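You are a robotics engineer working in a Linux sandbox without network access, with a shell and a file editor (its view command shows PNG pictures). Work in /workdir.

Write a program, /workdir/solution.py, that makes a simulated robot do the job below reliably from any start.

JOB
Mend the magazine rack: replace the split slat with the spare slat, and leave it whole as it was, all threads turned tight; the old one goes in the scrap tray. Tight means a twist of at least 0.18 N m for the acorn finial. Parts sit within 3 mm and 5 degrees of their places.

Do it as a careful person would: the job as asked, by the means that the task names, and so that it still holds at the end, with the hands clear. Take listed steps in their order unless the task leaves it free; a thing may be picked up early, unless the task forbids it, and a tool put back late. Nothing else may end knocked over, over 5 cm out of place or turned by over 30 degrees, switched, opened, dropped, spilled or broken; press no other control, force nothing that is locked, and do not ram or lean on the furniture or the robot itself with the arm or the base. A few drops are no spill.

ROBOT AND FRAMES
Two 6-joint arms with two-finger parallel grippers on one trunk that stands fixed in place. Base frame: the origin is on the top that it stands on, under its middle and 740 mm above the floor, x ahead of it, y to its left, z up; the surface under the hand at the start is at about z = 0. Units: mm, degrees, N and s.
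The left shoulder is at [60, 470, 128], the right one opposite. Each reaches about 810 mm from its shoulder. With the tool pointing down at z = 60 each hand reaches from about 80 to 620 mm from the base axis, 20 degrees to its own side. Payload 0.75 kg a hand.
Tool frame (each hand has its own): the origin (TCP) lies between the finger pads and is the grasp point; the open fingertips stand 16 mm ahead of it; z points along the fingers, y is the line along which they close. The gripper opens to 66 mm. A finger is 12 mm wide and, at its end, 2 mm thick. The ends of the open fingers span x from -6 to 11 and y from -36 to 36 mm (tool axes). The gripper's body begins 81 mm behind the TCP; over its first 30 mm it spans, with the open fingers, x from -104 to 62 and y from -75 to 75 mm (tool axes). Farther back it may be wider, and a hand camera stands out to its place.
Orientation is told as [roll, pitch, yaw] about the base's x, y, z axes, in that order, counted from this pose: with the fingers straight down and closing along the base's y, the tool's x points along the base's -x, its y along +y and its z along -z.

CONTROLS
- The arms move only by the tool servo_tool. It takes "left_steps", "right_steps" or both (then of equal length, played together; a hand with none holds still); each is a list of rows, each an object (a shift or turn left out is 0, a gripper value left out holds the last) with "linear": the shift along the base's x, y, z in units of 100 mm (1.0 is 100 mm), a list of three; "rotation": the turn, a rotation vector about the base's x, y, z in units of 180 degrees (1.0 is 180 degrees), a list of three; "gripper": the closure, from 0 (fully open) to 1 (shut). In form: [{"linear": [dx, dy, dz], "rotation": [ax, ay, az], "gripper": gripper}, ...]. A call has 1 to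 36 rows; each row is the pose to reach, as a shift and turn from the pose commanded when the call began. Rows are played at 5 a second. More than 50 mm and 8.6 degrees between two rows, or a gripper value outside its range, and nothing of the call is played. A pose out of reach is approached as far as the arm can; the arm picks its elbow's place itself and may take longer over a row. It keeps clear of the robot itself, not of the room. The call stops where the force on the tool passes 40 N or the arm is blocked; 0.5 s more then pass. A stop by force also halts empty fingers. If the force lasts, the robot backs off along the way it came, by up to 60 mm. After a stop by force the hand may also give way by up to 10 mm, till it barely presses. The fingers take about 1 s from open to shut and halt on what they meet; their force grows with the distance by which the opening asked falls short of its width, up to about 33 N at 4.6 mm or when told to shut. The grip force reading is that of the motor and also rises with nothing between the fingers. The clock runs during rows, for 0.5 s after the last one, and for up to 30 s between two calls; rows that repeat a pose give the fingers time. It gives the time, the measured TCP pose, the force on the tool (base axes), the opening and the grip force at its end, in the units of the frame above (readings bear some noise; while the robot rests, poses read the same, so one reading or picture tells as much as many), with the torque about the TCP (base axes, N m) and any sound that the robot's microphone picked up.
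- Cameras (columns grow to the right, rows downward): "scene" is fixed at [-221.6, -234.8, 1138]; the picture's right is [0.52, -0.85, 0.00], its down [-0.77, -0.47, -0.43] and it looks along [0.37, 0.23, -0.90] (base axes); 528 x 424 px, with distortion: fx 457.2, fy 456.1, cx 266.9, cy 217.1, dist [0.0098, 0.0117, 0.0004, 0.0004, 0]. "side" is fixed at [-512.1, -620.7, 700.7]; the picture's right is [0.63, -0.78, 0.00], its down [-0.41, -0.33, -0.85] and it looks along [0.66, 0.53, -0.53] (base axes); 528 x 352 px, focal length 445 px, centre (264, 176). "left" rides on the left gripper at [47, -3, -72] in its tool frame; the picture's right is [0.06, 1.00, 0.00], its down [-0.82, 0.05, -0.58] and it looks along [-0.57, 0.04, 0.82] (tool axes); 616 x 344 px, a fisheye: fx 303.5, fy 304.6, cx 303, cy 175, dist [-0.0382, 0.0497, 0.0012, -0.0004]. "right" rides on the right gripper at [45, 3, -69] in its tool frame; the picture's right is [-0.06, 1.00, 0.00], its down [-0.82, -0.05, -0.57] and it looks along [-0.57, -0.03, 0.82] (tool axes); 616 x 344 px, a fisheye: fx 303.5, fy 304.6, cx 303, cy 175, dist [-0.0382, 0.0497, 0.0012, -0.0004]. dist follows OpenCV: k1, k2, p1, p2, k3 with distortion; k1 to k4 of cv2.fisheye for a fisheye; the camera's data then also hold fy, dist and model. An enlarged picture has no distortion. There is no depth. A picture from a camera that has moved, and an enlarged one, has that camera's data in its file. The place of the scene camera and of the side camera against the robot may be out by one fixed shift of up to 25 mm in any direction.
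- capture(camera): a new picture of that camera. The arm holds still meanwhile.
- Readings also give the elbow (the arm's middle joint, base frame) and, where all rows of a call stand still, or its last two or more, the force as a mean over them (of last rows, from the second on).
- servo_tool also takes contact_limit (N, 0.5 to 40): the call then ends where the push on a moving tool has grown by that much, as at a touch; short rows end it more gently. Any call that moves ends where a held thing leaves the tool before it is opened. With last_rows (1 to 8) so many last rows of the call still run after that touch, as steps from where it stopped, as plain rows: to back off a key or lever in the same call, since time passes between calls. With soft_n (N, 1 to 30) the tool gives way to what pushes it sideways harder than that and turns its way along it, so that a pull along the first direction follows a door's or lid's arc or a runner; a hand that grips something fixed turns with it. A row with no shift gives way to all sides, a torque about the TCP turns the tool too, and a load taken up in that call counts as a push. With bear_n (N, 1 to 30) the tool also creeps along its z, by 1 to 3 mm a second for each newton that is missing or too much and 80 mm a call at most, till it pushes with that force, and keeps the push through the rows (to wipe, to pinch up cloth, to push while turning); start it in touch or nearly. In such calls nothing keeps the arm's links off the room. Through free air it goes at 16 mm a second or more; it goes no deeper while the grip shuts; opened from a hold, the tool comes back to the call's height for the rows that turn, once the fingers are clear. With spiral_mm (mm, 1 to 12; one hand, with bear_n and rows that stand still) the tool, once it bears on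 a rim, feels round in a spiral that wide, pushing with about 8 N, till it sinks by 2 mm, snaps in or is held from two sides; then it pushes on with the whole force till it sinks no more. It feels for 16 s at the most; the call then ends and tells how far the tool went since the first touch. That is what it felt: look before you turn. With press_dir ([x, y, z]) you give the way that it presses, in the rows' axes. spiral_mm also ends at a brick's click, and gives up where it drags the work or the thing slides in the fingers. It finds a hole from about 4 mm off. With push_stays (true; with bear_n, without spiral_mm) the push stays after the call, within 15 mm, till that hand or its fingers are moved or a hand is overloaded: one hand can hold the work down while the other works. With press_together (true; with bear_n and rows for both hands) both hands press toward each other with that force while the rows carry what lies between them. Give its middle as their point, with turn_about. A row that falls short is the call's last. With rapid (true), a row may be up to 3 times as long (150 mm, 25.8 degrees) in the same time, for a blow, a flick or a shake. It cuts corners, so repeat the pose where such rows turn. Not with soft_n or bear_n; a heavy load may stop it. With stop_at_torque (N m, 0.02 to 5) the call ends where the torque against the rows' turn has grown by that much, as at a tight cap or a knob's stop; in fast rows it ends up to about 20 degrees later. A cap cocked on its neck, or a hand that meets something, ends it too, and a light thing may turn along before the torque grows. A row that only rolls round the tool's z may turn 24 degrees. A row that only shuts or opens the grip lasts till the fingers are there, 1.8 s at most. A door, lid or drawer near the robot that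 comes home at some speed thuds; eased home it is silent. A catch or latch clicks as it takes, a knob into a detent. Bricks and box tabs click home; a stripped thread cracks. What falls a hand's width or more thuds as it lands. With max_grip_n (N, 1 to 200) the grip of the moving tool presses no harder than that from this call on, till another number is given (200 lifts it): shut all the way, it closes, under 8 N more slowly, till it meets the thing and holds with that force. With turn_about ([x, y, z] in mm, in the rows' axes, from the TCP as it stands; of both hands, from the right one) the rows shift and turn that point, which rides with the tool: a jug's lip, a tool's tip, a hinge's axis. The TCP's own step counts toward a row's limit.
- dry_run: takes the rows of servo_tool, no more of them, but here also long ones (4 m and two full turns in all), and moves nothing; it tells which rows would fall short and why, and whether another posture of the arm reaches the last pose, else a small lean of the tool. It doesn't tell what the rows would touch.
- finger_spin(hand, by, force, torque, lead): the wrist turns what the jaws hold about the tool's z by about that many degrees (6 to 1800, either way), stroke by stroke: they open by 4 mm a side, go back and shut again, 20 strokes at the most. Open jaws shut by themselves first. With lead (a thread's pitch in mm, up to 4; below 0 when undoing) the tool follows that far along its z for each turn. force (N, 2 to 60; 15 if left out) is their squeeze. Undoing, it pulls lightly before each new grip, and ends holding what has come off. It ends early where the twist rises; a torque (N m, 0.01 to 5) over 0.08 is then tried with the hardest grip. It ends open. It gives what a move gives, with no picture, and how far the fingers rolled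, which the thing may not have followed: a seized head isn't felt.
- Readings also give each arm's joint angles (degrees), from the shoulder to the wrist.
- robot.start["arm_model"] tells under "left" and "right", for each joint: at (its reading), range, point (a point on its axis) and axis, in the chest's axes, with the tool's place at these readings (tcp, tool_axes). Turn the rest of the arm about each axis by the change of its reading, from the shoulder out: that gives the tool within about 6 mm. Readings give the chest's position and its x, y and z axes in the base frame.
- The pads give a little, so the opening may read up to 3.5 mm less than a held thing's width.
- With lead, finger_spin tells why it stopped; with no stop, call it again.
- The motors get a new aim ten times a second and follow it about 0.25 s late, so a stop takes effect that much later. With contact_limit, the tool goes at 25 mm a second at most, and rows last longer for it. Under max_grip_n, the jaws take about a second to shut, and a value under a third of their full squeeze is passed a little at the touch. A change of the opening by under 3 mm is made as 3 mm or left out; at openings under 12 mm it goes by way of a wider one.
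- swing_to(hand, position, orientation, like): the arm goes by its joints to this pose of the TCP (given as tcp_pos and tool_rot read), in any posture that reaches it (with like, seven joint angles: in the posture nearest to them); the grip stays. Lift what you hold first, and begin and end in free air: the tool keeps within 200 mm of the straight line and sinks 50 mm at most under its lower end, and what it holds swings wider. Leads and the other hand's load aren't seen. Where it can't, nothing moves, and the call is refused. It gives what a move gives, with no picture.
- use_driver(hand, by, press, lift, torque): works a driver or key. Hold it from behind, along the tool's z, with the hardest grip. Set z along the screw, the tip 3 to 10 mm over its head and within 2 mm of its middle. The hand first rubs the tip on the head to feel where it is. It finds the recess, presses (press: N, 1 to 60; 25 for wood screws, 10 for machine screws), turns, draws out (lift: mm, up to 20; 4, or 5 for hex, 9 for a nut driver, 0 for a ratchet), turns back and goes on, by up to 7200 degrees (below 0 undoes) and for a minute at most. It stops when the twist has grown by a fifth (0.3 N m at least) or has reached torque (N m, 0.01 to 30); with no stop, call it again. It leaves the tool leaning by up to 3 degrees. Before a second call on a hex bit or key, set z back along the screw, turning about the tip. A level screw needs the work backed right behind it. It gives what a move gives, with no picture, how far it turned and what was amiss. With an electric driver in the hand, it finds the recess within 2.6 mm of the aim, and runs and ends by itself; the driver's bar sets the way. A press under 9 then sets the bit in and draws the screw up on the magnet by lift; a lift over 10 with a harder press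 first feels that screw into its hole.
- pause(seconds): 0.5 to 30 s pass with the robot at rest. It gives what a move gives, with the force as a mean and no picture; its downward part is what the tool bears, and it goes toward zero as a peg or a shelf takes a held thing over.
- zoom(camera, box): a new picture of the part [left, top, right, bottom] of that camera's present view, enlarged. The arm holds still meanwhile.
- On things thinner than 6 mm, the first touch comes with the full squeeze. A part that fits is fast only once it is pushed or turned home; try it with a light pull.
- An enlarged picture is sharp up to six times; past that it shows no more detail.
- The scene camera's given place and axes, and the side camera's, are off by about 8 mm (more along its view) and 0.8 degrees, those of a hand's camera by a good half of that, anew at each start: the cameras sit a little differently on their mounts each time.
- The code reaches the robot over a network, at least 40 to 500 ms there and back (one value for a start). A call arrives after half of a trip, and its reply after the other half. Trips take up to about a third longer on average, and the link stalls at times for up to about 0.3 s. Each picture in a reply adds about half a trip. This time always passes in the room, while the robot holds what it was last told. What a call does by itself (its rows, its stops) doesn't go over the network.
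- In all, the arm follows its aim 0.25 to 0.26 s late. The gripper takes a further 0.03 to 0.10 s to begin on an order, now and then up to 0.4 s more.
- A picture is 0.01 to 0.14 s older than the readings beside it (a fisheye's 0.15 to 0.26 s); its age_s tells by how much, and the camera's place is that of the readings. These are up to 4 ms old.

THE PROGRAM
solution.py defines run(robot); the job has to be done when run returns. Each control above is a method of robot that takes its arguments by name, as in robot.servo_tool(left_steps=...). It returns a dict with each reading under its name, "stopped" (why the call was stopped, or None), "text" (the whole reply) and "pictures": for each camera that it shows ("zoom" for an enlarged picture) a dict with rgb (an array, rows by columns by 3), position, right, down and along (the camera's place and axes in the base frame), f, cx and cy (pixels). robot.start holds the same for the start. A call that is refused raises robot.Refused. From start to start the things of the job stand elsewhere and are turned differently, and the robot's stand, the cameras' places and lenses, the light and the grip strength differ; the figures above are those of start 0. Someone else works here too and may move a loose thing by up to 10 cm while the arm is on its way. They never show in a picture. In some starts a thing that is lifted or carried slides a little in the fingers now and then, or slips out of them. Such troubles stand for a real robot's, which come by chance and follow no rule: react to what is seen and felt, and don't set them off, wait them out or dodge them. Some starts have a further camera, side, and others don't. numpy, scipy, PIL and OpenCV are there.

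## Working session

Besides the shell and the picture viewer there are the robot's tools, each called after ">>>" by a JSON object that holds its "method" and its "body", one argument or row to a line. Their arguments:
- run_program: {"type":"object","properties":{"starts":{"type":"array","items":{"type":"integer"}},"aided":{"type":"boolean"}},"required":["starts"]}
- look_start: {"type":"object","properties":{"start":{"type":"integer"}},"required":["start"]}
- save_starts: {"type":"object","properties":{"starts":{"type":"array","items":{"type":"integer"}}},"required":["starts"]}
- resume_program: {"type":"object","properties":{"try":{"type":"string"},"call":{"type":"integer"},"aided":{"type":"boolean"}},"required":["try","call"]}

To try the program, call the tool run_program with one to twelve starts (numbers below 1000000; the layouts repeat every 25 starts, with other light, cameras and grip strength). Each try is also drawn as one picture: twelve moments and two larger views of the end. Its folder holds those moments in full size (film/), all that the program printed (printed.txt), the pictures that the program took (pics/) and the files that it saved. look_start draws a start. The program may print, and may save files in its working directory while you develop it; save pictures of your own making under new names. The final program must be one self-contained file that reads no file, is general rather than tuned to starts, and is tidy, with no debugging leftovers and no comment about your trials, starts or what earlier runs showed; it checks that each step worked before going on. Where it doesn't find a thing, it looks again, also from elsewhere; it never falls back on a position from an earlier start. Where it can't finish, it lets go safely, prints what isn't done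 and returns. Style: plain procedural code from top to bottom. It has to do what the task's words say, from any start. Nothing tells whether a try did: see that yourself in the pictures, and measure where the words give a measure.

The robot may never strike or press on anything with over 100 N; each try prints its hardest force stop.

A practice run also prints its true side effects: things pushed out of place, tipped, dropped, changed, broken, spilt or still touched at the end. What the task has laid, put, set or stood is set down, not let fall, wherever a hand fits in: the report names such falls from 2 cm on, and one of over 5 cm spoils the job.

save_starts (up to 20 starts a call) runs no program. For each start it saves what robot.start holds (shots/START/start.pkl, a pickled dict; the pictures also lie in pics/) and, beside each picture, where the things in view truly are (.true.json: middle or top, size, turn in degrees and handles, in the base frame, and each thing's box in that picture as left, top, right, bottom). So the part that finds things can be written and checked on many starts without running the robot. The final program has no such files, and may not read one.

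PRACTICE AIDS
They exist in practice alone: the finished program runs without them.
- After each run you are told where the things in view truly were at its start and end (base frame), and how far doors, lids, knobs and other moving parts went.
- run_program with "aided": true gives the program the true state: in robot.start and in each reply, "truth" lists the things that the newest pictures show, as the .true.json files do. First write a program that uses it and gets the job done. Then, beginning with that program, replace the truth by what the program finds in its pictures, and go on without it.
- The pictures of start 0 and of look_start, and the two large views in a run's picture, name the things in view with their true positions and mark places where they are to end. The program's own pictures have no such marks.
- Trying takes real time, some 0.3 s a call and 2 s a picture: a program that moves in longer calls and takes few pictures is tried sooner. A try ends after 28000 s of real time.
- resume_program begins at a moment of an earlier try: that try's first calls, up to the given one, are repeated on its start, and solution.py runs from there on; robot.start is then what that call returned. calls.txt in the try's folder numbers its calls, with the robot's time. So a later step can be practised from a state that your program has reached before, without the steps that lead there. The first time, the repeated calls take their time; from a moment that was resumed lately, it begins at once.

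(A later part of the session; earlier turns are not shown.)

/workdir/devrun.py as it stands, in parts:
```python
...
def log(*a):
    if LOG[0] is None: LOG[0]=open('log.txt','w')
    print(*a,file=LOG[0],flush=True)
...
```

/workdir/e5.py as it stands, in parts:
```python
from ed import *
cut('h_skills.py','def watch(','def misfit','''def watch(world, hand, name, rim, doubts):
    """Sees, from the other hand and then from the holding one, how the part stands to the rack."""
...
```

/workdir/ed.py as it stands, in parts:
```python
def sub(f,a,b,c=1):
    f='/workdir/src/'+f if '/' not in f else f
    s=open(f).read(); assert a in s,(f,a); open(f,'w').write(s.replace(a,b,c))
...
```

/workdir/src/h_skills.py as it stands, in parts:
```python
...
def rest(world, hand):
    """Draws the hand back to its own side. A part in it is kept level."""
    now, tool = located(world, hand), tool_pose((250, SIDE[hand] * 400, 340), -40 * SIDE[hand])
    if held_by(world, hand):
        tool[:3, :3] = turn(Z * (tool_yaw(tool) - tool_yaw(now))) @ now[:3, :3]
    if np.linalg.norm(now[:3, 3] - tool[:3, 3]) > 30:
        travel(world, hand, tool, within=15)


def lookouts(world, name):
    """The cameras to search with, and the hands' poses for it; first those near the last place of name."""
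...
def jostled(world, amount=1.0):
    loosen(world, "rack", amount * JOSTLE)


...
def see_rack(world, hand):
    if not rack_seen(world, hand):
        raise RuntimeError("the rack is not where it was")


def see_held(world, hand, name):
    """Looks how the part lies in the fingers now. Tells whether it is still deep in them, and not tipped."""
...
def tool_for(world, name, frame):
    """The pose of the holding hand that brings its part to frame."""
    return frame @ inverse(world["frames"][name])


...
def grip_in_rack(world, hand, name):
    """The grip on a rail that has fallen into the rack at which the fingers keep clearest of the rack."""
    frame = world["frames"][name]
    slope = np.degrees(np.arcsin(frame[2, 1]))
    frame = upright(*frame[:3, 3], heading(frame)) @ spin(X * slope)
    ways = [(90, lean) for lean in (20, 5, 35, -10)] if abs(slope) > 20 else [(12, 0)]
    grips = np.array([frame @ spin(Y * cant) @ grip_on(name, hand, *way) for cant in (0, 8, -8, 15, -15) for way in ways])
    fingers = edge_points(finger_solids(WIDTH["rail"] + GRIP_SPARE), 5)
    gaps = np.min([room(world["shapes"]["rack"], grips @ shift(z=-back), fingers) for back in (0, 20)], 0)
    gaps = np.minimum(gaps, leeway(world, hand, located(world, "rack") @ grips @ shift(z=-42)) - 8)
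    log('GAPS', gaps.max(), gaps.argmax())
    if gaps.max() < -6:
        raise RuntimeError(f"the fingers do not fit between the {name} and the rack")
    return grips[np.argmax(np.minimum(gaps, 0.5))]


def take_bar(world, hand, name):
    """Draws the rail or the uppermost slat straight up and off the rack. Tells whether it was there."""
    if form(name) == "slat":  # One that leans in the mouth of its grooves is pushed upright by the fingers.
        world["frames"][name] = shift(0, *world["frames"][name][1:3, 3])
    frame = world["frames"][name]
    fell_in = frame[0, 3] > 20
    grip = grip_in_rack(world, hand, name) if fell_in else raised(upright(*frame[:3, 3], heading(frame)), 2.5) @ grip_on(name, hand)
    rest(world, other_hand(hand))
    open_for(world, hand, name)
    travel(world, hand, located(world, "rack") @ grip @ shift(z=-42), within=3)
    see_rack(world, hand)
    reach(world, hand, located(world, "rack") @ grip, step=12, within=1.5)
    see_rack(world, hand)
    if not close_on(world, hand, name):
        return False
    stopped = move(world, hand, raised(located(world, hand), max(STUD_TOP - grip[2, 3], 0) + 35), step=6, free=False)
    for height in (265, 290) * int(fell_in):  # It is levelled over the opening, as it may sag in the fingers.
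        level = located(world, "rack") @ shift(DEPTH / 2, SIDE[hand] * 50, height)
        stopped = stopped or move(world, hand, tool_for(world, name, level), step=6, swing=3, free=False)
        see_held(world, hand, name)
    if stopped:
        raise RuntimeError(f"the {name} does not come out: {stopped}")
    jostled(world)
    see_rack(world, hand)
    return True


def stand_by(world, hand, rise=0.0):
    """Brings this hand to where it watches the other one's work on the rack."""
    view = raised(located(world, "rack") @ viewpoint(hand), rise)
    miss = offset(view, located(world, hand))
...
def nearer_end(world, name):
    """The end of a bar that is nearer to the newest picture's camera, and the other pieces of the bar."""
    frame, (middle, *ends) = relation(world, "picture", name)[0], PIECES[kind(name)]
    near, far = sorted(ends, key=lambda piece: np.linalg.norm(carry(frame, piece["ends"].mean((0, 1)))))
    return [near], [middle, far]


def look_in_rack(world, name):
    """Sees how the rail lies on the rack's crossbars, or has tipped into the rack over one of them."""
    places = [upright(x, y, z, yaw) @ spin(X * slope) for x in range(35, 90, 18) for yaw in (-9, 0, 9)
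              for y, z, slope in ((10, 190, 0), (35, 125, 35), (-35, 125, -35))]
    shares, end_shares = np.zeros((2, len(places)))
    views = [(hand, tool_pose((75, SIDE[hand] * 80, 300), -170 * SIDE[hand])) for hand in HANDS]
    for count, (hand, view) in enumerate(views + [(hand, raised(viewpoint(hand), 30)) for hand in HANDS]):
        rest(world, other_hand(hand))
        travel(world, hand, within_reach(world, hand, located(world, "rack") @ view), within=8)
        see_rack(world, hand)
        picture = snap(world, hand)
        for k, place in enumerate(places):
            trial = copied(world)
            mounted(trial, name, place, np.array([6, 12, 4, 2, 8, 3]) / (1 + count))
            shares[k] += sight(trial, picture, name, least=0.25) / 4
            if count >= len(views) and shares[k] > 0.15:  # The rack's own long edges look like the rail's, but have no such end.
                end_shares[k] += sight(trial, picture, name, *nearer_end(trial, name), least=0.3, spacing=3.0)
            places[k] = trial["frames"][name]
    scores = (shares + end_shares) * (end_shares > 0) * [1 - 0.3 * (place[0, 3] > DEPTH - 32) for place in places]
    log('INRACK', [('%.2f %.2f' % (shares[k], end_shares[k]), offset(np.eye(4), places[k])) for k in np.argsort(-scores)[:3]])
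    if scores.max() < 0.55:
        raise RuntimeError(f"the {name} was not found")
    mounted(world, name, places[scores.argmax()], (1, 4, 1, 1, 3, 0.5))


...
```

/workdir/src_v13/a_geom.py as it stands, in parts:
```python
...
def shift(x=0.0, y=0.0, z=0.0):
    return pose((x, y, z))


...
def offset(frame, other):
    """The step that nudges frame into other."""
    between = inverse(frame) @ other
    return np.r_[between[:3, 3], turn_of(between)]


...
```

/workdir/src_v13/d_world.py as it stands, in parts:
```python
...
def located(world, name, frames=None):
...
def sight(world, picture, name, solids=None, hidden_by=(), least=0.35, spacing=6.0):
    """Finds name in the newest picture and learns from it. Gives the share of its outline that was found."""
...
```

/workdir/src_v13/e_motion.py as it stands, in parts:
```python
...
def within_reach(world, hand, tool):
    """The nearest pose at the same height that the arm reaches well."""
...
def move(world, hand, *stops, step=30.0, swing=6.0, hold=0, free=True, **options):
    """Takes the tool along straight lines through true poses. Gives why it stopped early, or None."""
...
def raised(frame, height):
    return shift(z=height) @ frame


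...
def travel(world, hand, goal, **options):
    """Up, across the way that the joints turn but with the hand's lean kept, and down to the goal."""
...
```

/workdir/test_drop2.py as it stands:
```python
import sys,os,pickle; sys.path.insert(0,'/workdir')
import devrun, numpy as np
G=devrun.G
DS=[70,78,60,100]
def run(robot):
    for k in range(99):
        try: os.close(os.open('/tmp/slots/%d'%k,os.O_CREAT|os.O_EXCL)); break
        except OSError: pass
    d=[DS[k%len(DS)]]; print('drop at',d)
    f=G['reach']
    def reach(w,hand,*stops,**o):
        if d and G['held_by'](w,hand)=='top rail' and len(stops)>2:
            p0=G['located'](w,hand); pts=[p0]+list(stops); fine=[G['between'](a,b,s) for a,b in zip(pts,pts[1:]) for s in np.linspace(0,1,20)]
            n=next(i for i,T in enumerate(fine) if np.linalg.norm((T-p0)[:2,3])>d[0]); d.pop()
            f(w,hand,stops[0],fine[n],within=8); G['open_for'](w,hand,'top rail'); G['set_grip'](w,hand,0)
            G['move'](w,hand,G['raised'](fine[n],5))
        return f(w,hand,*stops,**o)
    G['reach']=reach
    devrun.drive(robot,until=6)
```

```bash
cd /workdir && python3 - <<'E'
from ed import sub
sub('h_skills.py','''    for height in (265, 290) * int(fell_in):  # It is levelled over the opening, as it may sag in the fingers.
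        level = located(world, "rack") @ shift(DEPTH / 2, SIDE[hand] * 50, height)
        stopped = stopped or move(world, hand, tool_for(world, name, level), step=6, swing=3, free=False)
        see_held(world, hand, name)
    if stopped:
        raise RuntimeError(f"the {name} does not come out: {stopped}")
    jostled(world)
    see_rack(world, hand)
    return True
''','''    if stopped:
        raise RuntimeError(f"the {name} does not come out: {stopped}")
    jostled(world)
    see_rack(world, hand)
    if fell_in:  # It may sag in the fingers, so it is levelled and taken out over the rack's low end.
        ways = [located(world, "rack") @ shift(DEPTH / 2, SIDE[hand] * y, z) for y, z in ((50, 265), (100, 285), (330, 285))]
        reach(world, hand, *[within_reach(world, hand, tool_for(world, name, way)) for way in ways], step=10, swing=3, within=8)
        see_held(world, hand, name)
    return True
''')
sub('h_skills.py','''located(world, "rack") @ grips @ shift(z=-42)) - 8)''','''raised(located(world, "rack") @ grips, 85)) - 8)''')
sub('h_skills.py','''        travel(world, hand, tool, within=15)


def lookouts''','''        travel(world, hand, within_reach(world, hand, tool), within=15)


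def lookouts''')
E
sed -n 20,30p src/h_skills.py; rm -rf /tmp/slots/*; sed -i 's/^DS=.*/DS=[70,78,50,100]/' test_drop2.py && cp test_drop2.py solution.py
```

```text
def rest(world, hand):
    """Draws the hand back to its own side. A part in it is kept level."""
    now, tool = located(world, hand), tool_pose((250, SIDE[hand] * 400, 340), -40 * SIDE[hand])
    if held_by(world, hand):
        tool[:3, :3] = turn(Z * (tool_yaw(tool) - tool_yaw(now))) @ now[:3, :3]
    if np.linalg.norm(now[:3, 3] - tool[:3, 3]) > 30:
        travel(world, hand, within_reach(world, hand, tool), within=15)


def lookouts(world, name):
```

>>> {"method": "run_program", "body": {
  "starts": [208,203,219,202],
  "aided": true
}}

```text
start 208: the program ran to its end; ended at 735 s after 354 calls; force stops 7, the hardest at 40 N; side effects: wr frame was pushed out of place; wr slat5 is still touched; picture: runs/051_start208/film.png
truly, at the start (base frame, mm): ash slat middle [128.0, -50.0, 56.0], turned -90.0 degrees; ash slat middle [128.0, -50.0, 81.0], turned -90.0 degrees; spare slat middle [248.0, -274.0, 12.0], turned 168.0 degrees; ash slat middle [128.0, -50.0, 131.0], turned -90.0 degrees; ash slat middle [128.0, -50.0, 156.0], turned -90.0 degrees; ash slat middle [128.0, -50.0, 181.0], turned -90.0 degrees; top rail middle [128.0, -50.0, 204.0], turned -90.0 degrees; acorn finial middle [128.0, 86.0, 231.0], turned -90.0 degrees; acorn finial middle [128.0, -186.0, 231.0], turned -90.0 degrees; split slat middle [128.0, -50.0, 106.0], turned -90.0 degrees; scrap top [180.0, 260.0, 4.0], turned -90.0 degrees; magazine rack middle [191.0, -50.0, 125.0], turned -90.0 degrees; leaflet middle [520.0, -453.0, 133.0], turned -89.0 degrees; scrap tray middle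 [180.0, 260.0, 18.0], turned -90.0 degrees
truly, at the end (base frame, mm): ash slat middle [192.0, -19.0, 56.0], turned -91.0 degrees; ash slat middle [192.0, -19.0, 81.0], turned -91.0 degrees; spare slat middle [248.0, -274.0, 12.0], turned 168.0 degrees; ash slat middle [192.0, -19.0, 131.0], turned -91.0 degrees; ash slat middle [192.0, -19.0, 156.0], turned -91.0 degrees; ash slat middle [192.0, -19.0, 181.0], turned -91.0 degrees; top rail middle [233.0, 0.0, 119.0], turned -86.0 degrees; acorn finial middle [407.0, 255.0, 19.0], turned 148.0 degrees; acorn finial middle [356.0, -354.0, 19.0], turned 107.0 degrees; split slat middle [192.0, -19.0, 106.0], turned -91.0 degrees; scrap top [180.0, 260.0, 4.0], turned -90.0 degrees; magazine rack middle [255.0, -20.0, 125.0], turned -91.0 degrees; scrap tray middle [180.0, 260.0, 18.0], turned -90.0 degrees; leaflet middle [520.0, -453.0, 133.0], turned -89.0 degrees
drop at [100]
Trying to take off the top rail: the top rail slipped out of the fingers
Trying to take off the top rail: the left arm could not move on: stopped in row 5 (left hand): the force on the tool passed its limit at 40 N (the readings are from after the stop); the commanded pose is now the measured one
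Trying to take off the top rail: the left arm could not move on: stopped in row 5 (left hand): the force on the tool passed its limit at 40 N (the readings are from after the stop); the commanded pose is now the measured one
Trying to take off the top rail: the left arm could not move on: stopped in row 5 (left hand): the force on the tool passed its limit at 40 N (the readings are from after the stop); the commanded pose is now the measured one
Trying to take off the top rail: the left arm could not move on: stopped in row 5 (left hand): the force on the tool passed its limit at 40 N (the readings are from after the stop); the commanded pose is now the measured one
Trying to take off the top rail: the left arm could not move on: stopped in row 5 (left hand): the force on the tool passed its limit at 40 N (the readings are from after the stop); the commanded pose is now the measured one
Trying to take off the top rail: the left arm could not move on: stopped in row 5 (left hand): the force on the tool passed its limit at 40 N (the readings are from after the stop); the commanded pose is now the measured one
Trying to take off the top rail: the left arm could not move on: stopped in row 5 (left hand): the force on the tool passed its limit at 40 N (the readings are from after the stop); the commanded pose is now the measured one
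until 6 call 354

start 203: the program ran to its end; ended at 909 s after 444 calls; force stops 0; side effects: wr frame was pushed out of place; picture: runs/051_start203/film.png
truly, at the start (base frame, mm): ash slat middle [78.0, -50.0, 56.0], turned -90.0 degrees; ash slat middle [78.0, -50.0, 81.0], turned -90.0 degrees; spare slat middle [122.0, -317.0, 12.0], turned -175.0 degrees; ash slat middle [78.0, -50.0, 131.0], turned -90.0 degrees; ash slat middle [78.0, -50.0, 156.0], turned -90.0 degrees; ash slat middle [78.0, -50.0, 181.0], turned -90.0 degrees; top rail middle [78.0, -50.0, 204.0], turned -90.0 degrees; acorn finial middle [78.0, 86.0, 231.0], turned -90.0 degrees; acorn finial middle [78.0, -186.0, 231.0], turned -90.0 degrees; split slat middle [78.0, -50.0, 106.0], turned -90.0 degrees; scrap top [130.0, 260.0, 4.0], turned -90.0 degrees; leaflet middle [458.0, -313.0, 133.0], turned -94.0 degrees; carpenter pencil middle [539.0, 457.0, 4.0], turned -84.0 degrees; magazine rack middle [141.0, -50.0, 125.0], turned -90.0 degrees; scrap tray middle [130.0, 260.0, 18.0], turned -90.0 degrees
truly, at the end (base frame, mm): ash slat middle [206.0, -13.0, 56.0], turned -95.0 degrees; ash slat middle [206.0, -13.0, 81.0], turned -95.0 degrees; spare slat middle [300.0, -355.0, 12.0], turned 90.0 degrees; ash slat middle [206.0, -13.0, 131.0], turned -95.0 degrees; ash slat middle [206.0, -13.0, 156.0], turned -95.0 degrees; ash slat middle [206.0, -13.0, 181.0], turned -95.0 degrees; top rail middle [495.0, 275.0, 8.0], turned -89.0 degrees; acorn finial middle [404.0, 264.0, 19.0], turned 146.0 degrees; acorn finial middle [250.0, -276.0, 19.0], turned 9.0 degrees; split slat middle [206.0, -13.0, 106.0], turned -95.0 degrees; carpenter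 pencil middle [539.0, 457.0, 4.0], turned -84.0 degrees; leaflet middle [458.0, -313.0, 133.0], turned -94.0 degrees; scrap tray middle [130.0, 260.0, 18.0], turned -90.0 degrees; magazine rack middle [269.0, -18.0, 125.0], turned -95.0 degrees
drop at [78]
Trying to take off the top rail: the top rail slipped out of the fingers
Trying to take off the top rail: the top rail was not found
until 6 call 444

start 219: the program ran to its end; ended at 2164 s after 1007 calls; force stops 0; side effects: wr frame was pushed out of place; picture: runs/051_start219/film.png
truly, at the start (base frame, mm): ash slat middle [128.0, -50.0, 56.0], turned -90.0 degrees; ash slat middle [128.0, -50.0, 81.0], turned -90.0 degrees; spare slat middle [125.0, -290.0, 12.0], turned -21.0 degrees; ash slat middle [128.0, -50.0, 131.0], turned -90.0 degrees; ash slat middle [128.0, -50.0, 156.0], turned -90.0 degrees; ash slat middle [128.0, -50.0, 181.0], turned -90.0 degrees; top rail middle [128.0, -50.0, 204.0], turned -90.0 degrees; acorn finial middle [128.0, 86.0, 231.0], turned -90.0 degrees; acorn finial middle [128.0, -186.0, 231.0], turned -90.0 degrees; split slat middle [128.0, -50.0, 106.0], turned -90.0 degrees; scrap top [180.0, 260.0, 4.0], turned -90.0 degrees; leaflet middle [507.0, -424.0, 133.0], turned -92.0 degrees; magazine rack middle [191.0, -50.0, 125.0], turned -90.0 degrees; scrap tray middle [180.0, 260.0, 18.0], turned -90.0 degrees
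truly, at the end (base frame, mm): ash slat middle [195.0, -21.0, 56.0], turned -89.0 degrees; ash slat middle [195.0, -21.0, 81.0], turned -89.0 degrees; spare slat middle [362.0, -359.0, 12.0], turned -91.0 degrees; ash slat middle [195.0, -21.0, 131.0], turned -89.0 degrees; ash slat middle [195.0, -21.0, 156.0], turned -89.0 degrees; ash slat middle [195.0, -21.0, 181.0], turned -89.0 degrees; top rail middle [260.0, 7.0, 122.0], turned -91.0 degrees; acorn finial middle [396.0, 260.0, 19.0], turned 150.0 degrees; acorn finial middle [309.0, -267.0, 19.0], turned 12.0 degrees; split slat middle [195.0, -21.0, 106.0], turned -89.0 degrees; scrap top [180.0, 260.0, 4.0], turned -90.0 degrees; magazine rack middle [258.0, -20.0, 125.0], turned -89.0 degrees; scrap tray middle [180.0, 260.0, 18.0], turned -90.0 degrees; leaflet middle [507.0, -424.0, 133.0], turned -92.0 degrees
drop at [70]
Trying to take off the top rail: the top rail slipped out of the fingers
Trying to take off the top rail: the top rail was not found
Trying to take off the top rail: the top rail was not found
Trying to take off the top rail: the top rail was not found
Trying to take off the top rail: the top rail was not found
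Trying to take off the top rail: the top rail was not found
Trying to take off the top rail: the top rail was not found
Trying to take off the top rail: the top rail was not found
until 6 call 1007

start 202: the program ran to its end; ended at 630 s after 311 calls; force stops 0; side effects: wr frame was pushed out of place; picture: runs/051_start202/film.png
truly, at the start (base frame, mm): ash slat middle [78.0, -50.0, 56.0], turned -90.0 degrees; ash slat middle [78.0, -50.0, 81.0], turned -90.0 degrees; spare slat middle [140.0, -295.0, 12.0], turned 5.0 degrees; ash slat middle [78.0, -50.0, 131.0], turned -90.0 degrees; ash slat middle [78.0, -50.0, 156.0], turned -90.0 degrees; ash slat middle [78.0, -50.0, 181.0], turned -90.0 degrees; top rail middle [78.0, -50.0, 204.0], turned -90.0 degrees; acorn finial middle [78.0, 86.0, 231.0], turned -90.0 degrees; acorn finial middle [78.0, -186.0, 231.0], turned -90.0 degrees; split slat middle [78.0, -50.0, 106.0], turned -90.0 degrees; scrap top [130.0, 260.0, 4.0], turned -90.0 degrees; leaflet middle [469.0, -336.0, 133.0], turned -91.0 degrees; magazine rack middle [141.0, -50.0, 125.0], turned -90.0 degrees; carpenter pencil middle [539.0, 457.0, 4.0], turned -84.0 degrees; scrap tray middle [130.0, 260.0, 18.0], turned -90.0 degrees
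truly, at the end (base frame, mm): ash slat middle [191.0, -14.0, 56.0], turned -93.0 degrees; ash slat middle [191.0, -14.0, 81.0], turned -93.0 degrees; spare slat middle [140.0, -295.0, 12.0], turned 5.0 degrees; ash slat middle [191.0, -14.0, 131.0], turned -93.0 degrees; ash slat middle [191.0, -14.0, 156.0], turned -93.0 degrees; ash slat middle [191.0, -14.0, 181.0], turned -93.0 degrees; top rail middle [487.0, 268.0, 8.0], turned -90.0 degrees; acorn finial middle [397.0, 258.0, 19.0], turned 144.0 degrees; acorn finial middle [329.0, -279.0, 19.0], turned -170.0 degrees; split slat middle [191.0, -14.0, 106.0], turned -93.0 degrees; scrap top [130.0, 260.0, 4.0], turned -90.0 degrees; carpenter pencil middle [539.0, 457.0, 4.0], turned -84.0 degrees; leaflet middle [469.0, -336.0, 133.0], turned -91.0 degrees; scrap tray middle [130.0, 260.0, 18.0], turned -90.0 degrees; magazine rack middle [254.0, -18.0, 125.0], turned -93.0 degrees
drop at [50]
Trying to take off the top rail: the top rail slipped out of the fingers
until 6 call 311
```

```bash
cd /workdir && for s in 208 219 203; do echo == $s; grep -A26 -m1 "INRACK" runs/051_start$s/log.txt | grep -v "^  File\|^    \|Traceback" | cut -c1-200 | head -14; done; grep "INRACK\|GAPS" runs/051_start219/log.txt | cut -c1-200 | head -6; grep -B3 -A14 -m2 "^STOPPED" runs/051_start208/log.txt | cut -c1-150 | tail -20
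```

```text
== 208
INRACK [('0.26 0.38', array([ 39.41,  23.08, 115.08,  35.04,  -1.75,   2.66])), ('0.00 0.00', array([ 35.,  10., 190.,   0.,   0.,  -9.])), ('0.07 0.00', array([ 37.18, -35.35, 124.98, -34.89,   3.21,
GAPS -5.524871826171875 9
mv 606 r [ 250. -400.  340.] err [-1.7 -0.9  1.9] [ 0.1 -0.6  0.1] dq [-0.  -0.6  0.1 -0.1 -0.1 -0.2] F [4.8, 1.1, 3.6] o 65.9  
mv 611 l [218.2  64.  215.6] err [-0.8 -0.1 -1.4] [ 0.  -0.  -0.1] dq [ 0.1 -0.1  0.4 -0.  -0.3  0.1] F [0.3, 0.4, 3.1] o 54.9  
  see 309 left camera f303 rack share 0.47 n 220 step [ 0.09  0.46  0.02 -0.01 -0.02 -0.11] sur 1.0 sd [0.18 0.26 0.25 0.08 0.07 0.05] 
STOPPED call 295 stopped in row 5 (left hand): the force on the tool passed its limit at 40 N (the readings are from after the stop); the commanded pose is now the measured one
mv 614 l [223.4  74.9 175.4] err [-7.1 -8.7 34.6] [-5.6 -1.6 -0.5] dq [ 1.2 -3.  -2.5  0.2 -0.1  0.7] F [-1.8, 3.2, -0.6] o 54.7 stopped in row 5 (left hand): the force on the tool passed its limit at
== 219
INRACK [('0.16 0.86', array([ 76.16,   8.4 , 189.98,  -0.42,  -1.11,   2.38])), ('0.16 0.86', array([ 76.17,  10.4 , 188.82,  -0.06,  -1.1 ,   2.47])), ('0.16 0.85', array([ 76.17,   9.11, 188.88,  -0
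GAPS -0.7168350219726562 4
mv 622 r [ 250. -400.  340.] err [-2.3 -0.1  2.5] [ 0.1 -0.8 -0.1] dq [ 0.3 -0.7 -0.  -0.2 -0.1  0.3] F [6.3, 2.2, 6.2] o 66.0  
mv 628 l [257.5   8.8 239.3] err [ 0.2  0.  -6.6] [0.5 0.2 0.4] dq [ 0.   0.4  0.6 -0.2 -0.4  0.5] F [5.9, -15.5, 5.1] o 54.7  
mv 629 l [257.5   8.8 239.3] err [-1.2  0.5 -2.6] [ 0.3  0.1 -0. ] dq [ 0.1 -0.   0.5 -0.1 -0.1  0.1] F [0.2, -0.1, -5.5] o 54.7  
mv 630 l [257.5   8.8 239.3] err [-1.1 -0.3  1.4] [ 0.1 -0.  -0.2] dq [ 0.2  0.1 -0.4 -0.   0.4 -0.1] F [-1.1, 1.7, -6.8] o 54.7  
  see 316 left camera f303 rack share 0.51 n 167 step [0.24 0.11 0.1  0.02 0.07 0.09] sur 1.1 sd [0.26 0.4  0.19 0.08 0.09 0.07] 
mv 632 l [268.7  -1.7 200.1] err [-0.9  0.1  0.4] [ 0.2  0.3 -0.1] dq [ 0.   0.1 -0.3  0.3  0.5 -0.2] F [-0.6, -1.2, 4.6] o 54.7  
  see 317 left camera f303 rack share 0.49 n 134 step [0.49 0.25 0.23 0.04 0.08 0.  ] sur 1.7 sd [0.23 0.4  0.14 0.07 0.09 0.06] 
mv 638 l [266.8  -1.3 250.6] err [-0.7  1.5 -2.3] [0.  0.1 0.1] dq [ 0.  -0.4  1.1  0.  -0.6  0.2] F [-5.0, 13.8, -7.7] o 55.4  
mv 643 l [250. 400. 340.] err [-5.2 -0.3  4.1] [-0.3 -0.6 -0.3] dq [ 0.6 -1.  -0.2  0.   0.4  0.3] F [6.4, -1.8, 6.2] o 55.4  
mv 650 r [ 330. -330.  320.] err [1.5 0.5 0.7] [ 0.1 -0.1 -0. ] dq [-0.1  0.2 -0.4  0.1  0.  -0. ] F [-7.7, -3.6, -8.1] o 66.0  
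  see 318 right camera f303 rack share 0.52 n 85 step [-0.77 -0.22  0.1  -0.    0.05  0.03] sur 0.7 sd [0.53 0.46 0.56 0.11 0.12 0.12] 
  see 319 right camera f303 leaflet share 0.91 n 11 step [-0.04  0.25 -0.04  0.02 -0.    0.03] sur 0.5 sd [0.71 0.55 0.68 0.13 0.15 0.15] 
== 203
INRACK [('0.16 0.39', array([ 79.48,  12.22, 191.32,   1.28,  -3.75,   4.63])), ('0.35 0.43', array([100.34,  35.11, 123.73,  35.1 ,   1.13,   0.44])), ('0.16 0.32', array([ 77.31,  17.25, 190.16,   0
GAPS -2.446807861328125 4
mv 622 r [ 250. -400.  340.] err [-3.4 -1.6  1.8] [ 0.2 -0.4  0. ] dq [-0.  -0.8  0.2  0.   0.1 -0.1] F [2.7, 1.4, -3.0] o 66.0  
mv 628 l [262.9  11.2 241.3] err [-1.2 -0.5 -4.2] [0.5 0.1 0.1] dq [ 0.2  0.4  0.2 -0.2  0.1  0.3] F [5.0, -15.6, 4.3] o 55.0  
mv 629 l [262.9  11.2 241.3] err [-0.3 -1.5 -0.8] [ 0.1 -0.  -0. ] dq [ 0.1  0.3 -0.4 -0.1  0.1  0.1] F [1.4, -1.7, -5.3] o 55.0  
  see 321 left camera f303 rack share 0.52 n 176 step [0.28 0.41 0.48 0.08 0.13 0.01] sur 1.8 sd [0.27 0.37 0.2  0.09 0.09 0.07] 
mv 631 l [273.5   1.2 201.9] err [-2.   0.2  1.1] [ 0.2 -0.1 -0.2] dq [ 0.3 -0.2  0.  -0.2  0.2  0. ] F [0.0, -1.7, 4.8] o 55.0  
mv 632 l [273.5   1.2 201.9] err [-2.1 -1.5 -0.2] [-0.3  0.1 -0.1] dq [ 0.2 -0.1  0.2  0.2 -0.3  0.2] F [-1.5, -2.6, 6.4] o 55.0  
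mv 633 l [273.5   1.2 201.9] err [-2.4 -0.2 -0.6] [ 0.3  0.1 -0.7] dq [ 0.2 -0.   0.1  0.2  0.1 -0.5] F [-5.0, 10.2, -4.5] o 54.8  
mv 634 l [273.5   1.2 201.9] err [-2.2 -0.5 -0.4] [-0.   0.2 -0.2] dq [ 0.2 -0.1  0.1  0.2 -0.  -0. ] F [-5.3, 6.4, 0.1] o 54.8  
  see 322 left camera f303 rack share 0.57 n 157 step [ 0.09  0.01  0.29 -0.    0.08 -0.  ] sur 1.0 sd [0.23 0.35 0.15 0.08 0.09 0.07] 
mv 640 l [274.8  -0.5 255.6] err [ 0.8  0.3 -2.7] [ 0.2 -0.   0.1] dq [-0.   0.   0.5 -0.2 -0.4  0.1] F [-4.5, 12.5, -6.5] o 55.4  
mv 645 l [250. 400. 340.] err [-3.5  1.4  3.3] [-0.4 -0.4 -0.2] dq [-0.3 -0.8 -0.1  0.3  0.3 -0.3] F [5.9, -1.1, 5.3] o 55.4  
mv 652 r [ 330. -330.  320.] err [ 1.7 -0.3 -0.2] [ 0.1 -0.2 -0. ] dq [-0.2  0.1 -0.1  0.1 -0.2 -0.2] F [-6.6, -4.8, -6.7] o 66.0  
INRACK [('0.16 0.86', array([ 76.16,   8.4 , 189.98,  -0.42,  -1.11,   2.38])), ('0.16 0.86', array([ 76.17,  10.4 , 188.82,  -0.06,  -1.1 ,   2.47])), ('0.16 0.85', array([ 76.17,   9.11, 188.88,  -0
GAPS -0.7168350219726562 4
INRACK [('0.15 0.84', array([ 75.96,   8.68, 189.77,  -0.33,  -1.06,   2.4 ])), ('0.15 0.84', array([ 75.96,  10.07, 189.52,   0.08,  -0.98,   2.45])), ('0.16 0.76', array([ 75.97,   7.92, 191.  ,  -0
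GAPS -0.5076980590820312 4
INRACK [('0.16 0.79', array([ 76.36,   8.8 , 190.04,  -0.29,  -0.9 ,   2.42])), ('0.16 0.77', array([ 76.35,   8.23, 190.65,  -0.33,  -0.98,   2.38])), ('0.35 0.36', array([ 65.67,  29.09, 119.78,  34
GAPS -0.9049224853515625 4
    ~~~~~^^^^^^^^^^^^^^^^^^^^^^^^^^^^^^^^^^^^^^^^^^^^^^^^^^^^^^^^^^^^^^^^^
--
GAPS -5.524871826171875 9
mv 630 l [218.1  64.1 215.6] err [ 0.2 -1.4 -2.2] [0.3 0.1 0. ] dq [ 0.   0.6 -0.5  0.   0.3 -0. ] F [0.5, 0.3, 4.0] o 54.9  ?
  see 311 left camera f303 rack share 0.48 n 221 step [-0.36  0.1  -0.1  -0.02 -0.03 -0.08] sur 0.9 sd [0.17 0.26 0.25 0.08 0.07 0.05] 
STOPPED call 304 stopped in row 5 (left hand): the force on the tool passed its limit at 40 N (the readings are from after the stop); the commanded po
mv 633 l [223.4  74.9 175.4] err [-5.1 -9.3 34.9] [-5.3 -1.6 -0.3] dq [ 1.  -2.5 -3.3  0.1  0.5  0.6] F [-1.5, 5.8, -0.8] o 54.7 stopped in row 5 (lef
Traceback (most recent call last):
  File "/workdir/src/i_job.py", line 161, in persist
    step(world, *details)
    ~~~~^^^^^^^^^^^^^^^^^
  File "/workdir/src/i_job.py", line 75, in take_off
    park(world, take(world, name))
                ~~~~^^^^^^^^^^^^^
  File "/workdir/src/i_job.py", line 18, in take
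    if (unscrew if kind(name) == "finial" else take_bar)(world, hand, posture):
       ~~~~~~~~~~~~~~~~~~~~~~~~~~~~~~~~~~~~~~~~~~~~~~~~~^^^^^^^^^^^^^^^^^^^^^^
  File "/workdir/src/h_skills.py", line 429, in take_bar
    reach(world, hand, located(world, "rack") @ grip, step=12, within=1.5)
    ~~~~~^^^^^^^^^^^^^^^^^^^^^^^^^^^^^^^^^^^^^^^^^^^^^^^^^^^^^^^^^^^^^^^^^
```

```bash
cd /workdir && python3 - <<'E'
from ed import sub
sub('h_skills.py','''    shares, end_shares = np.zeros((2, len(places)))
''','''    shares, has_end = np.zeros(len(places)), np.zeros(len(places), bool)
''')
sub('h_skills.py','''                end_shares[k] += sight(trial, picture, name, *nearer_end(trial, name), least=0.3, spacing=3.0)
''','''                has_end[k] |= sight(trial, picture, name, *nearer_end(trial, name), least=0.3, spacing=3.0) > 0
''')
sub('h_skills.py','''    scores = (shares + end_shares) * (end_shares > 0) * [1 - 0.3 * (place[0, 3] > DEPTH - 32) for place in places]
    log('INRACK', [('%.2f %.2f' % (shares[k], end_shares[k]), offset(np.eye(4), places[k])) for k in np.argsort(-scores)[:3]])
    if scores.max() < 0.55:
''','''    scores = shares * has_end * [place[0, 3] < DEPTH - 32 for place in places]
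    log('INRACK', [('%.2f' % scores[k], offset(np.eye(4), places[k])) for k in np.argsort(-scores)[:3]])
    if scores.max() < 0.24:
''')
sub('h_skills.py','if gaps.max() < -6:','if gaps.max() < -3.5:')
E
python3 build.py && python3 lint.py solution.py; grep -n "DUMP\|log(" solution.py; wc solution.py; rm -rf src_v14; cp -r src src_v14; cp solution.py final_v4.py
```

```text
unused local block ys
unused local block zs
unused local lathed angles
unused local fit stage
unused local fit own
unused local finger_solids opening
unused local edge_points spacing
unused local in_the_way name
unused local in_the_way back
unused local play first
unused local against_bench world
unused local against_bench points
unused local likeness unmasked
unused local likely_places world
unused local likely_places picture
unused local likely_places image
unused local likely_places score
unused local spot fallen
unused local obstacles without
unused local ways_to_take hand
unused local working_leeway world
unused local working_leeway racks
unused local home_places world
unused local places_clear_of world
unused local places_clear_of hand
unused local places_clear_of name
unused local places_clear_of tool
unused local look picture
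unused local blemishes zs
unused local grip_in_rack ways
unused local grip_in_rack fingers
unused local look_on_rack points
unused local look_on_rack pictures
unused local watch y
unused local watch heights
undefined set()
unused {'ARM_FOOT', 'side', 'run'}
long lines [1727]
132:    return np.log(colours(picture) + 14) @ SHADES
  2194  13525 106067 solution.py
```

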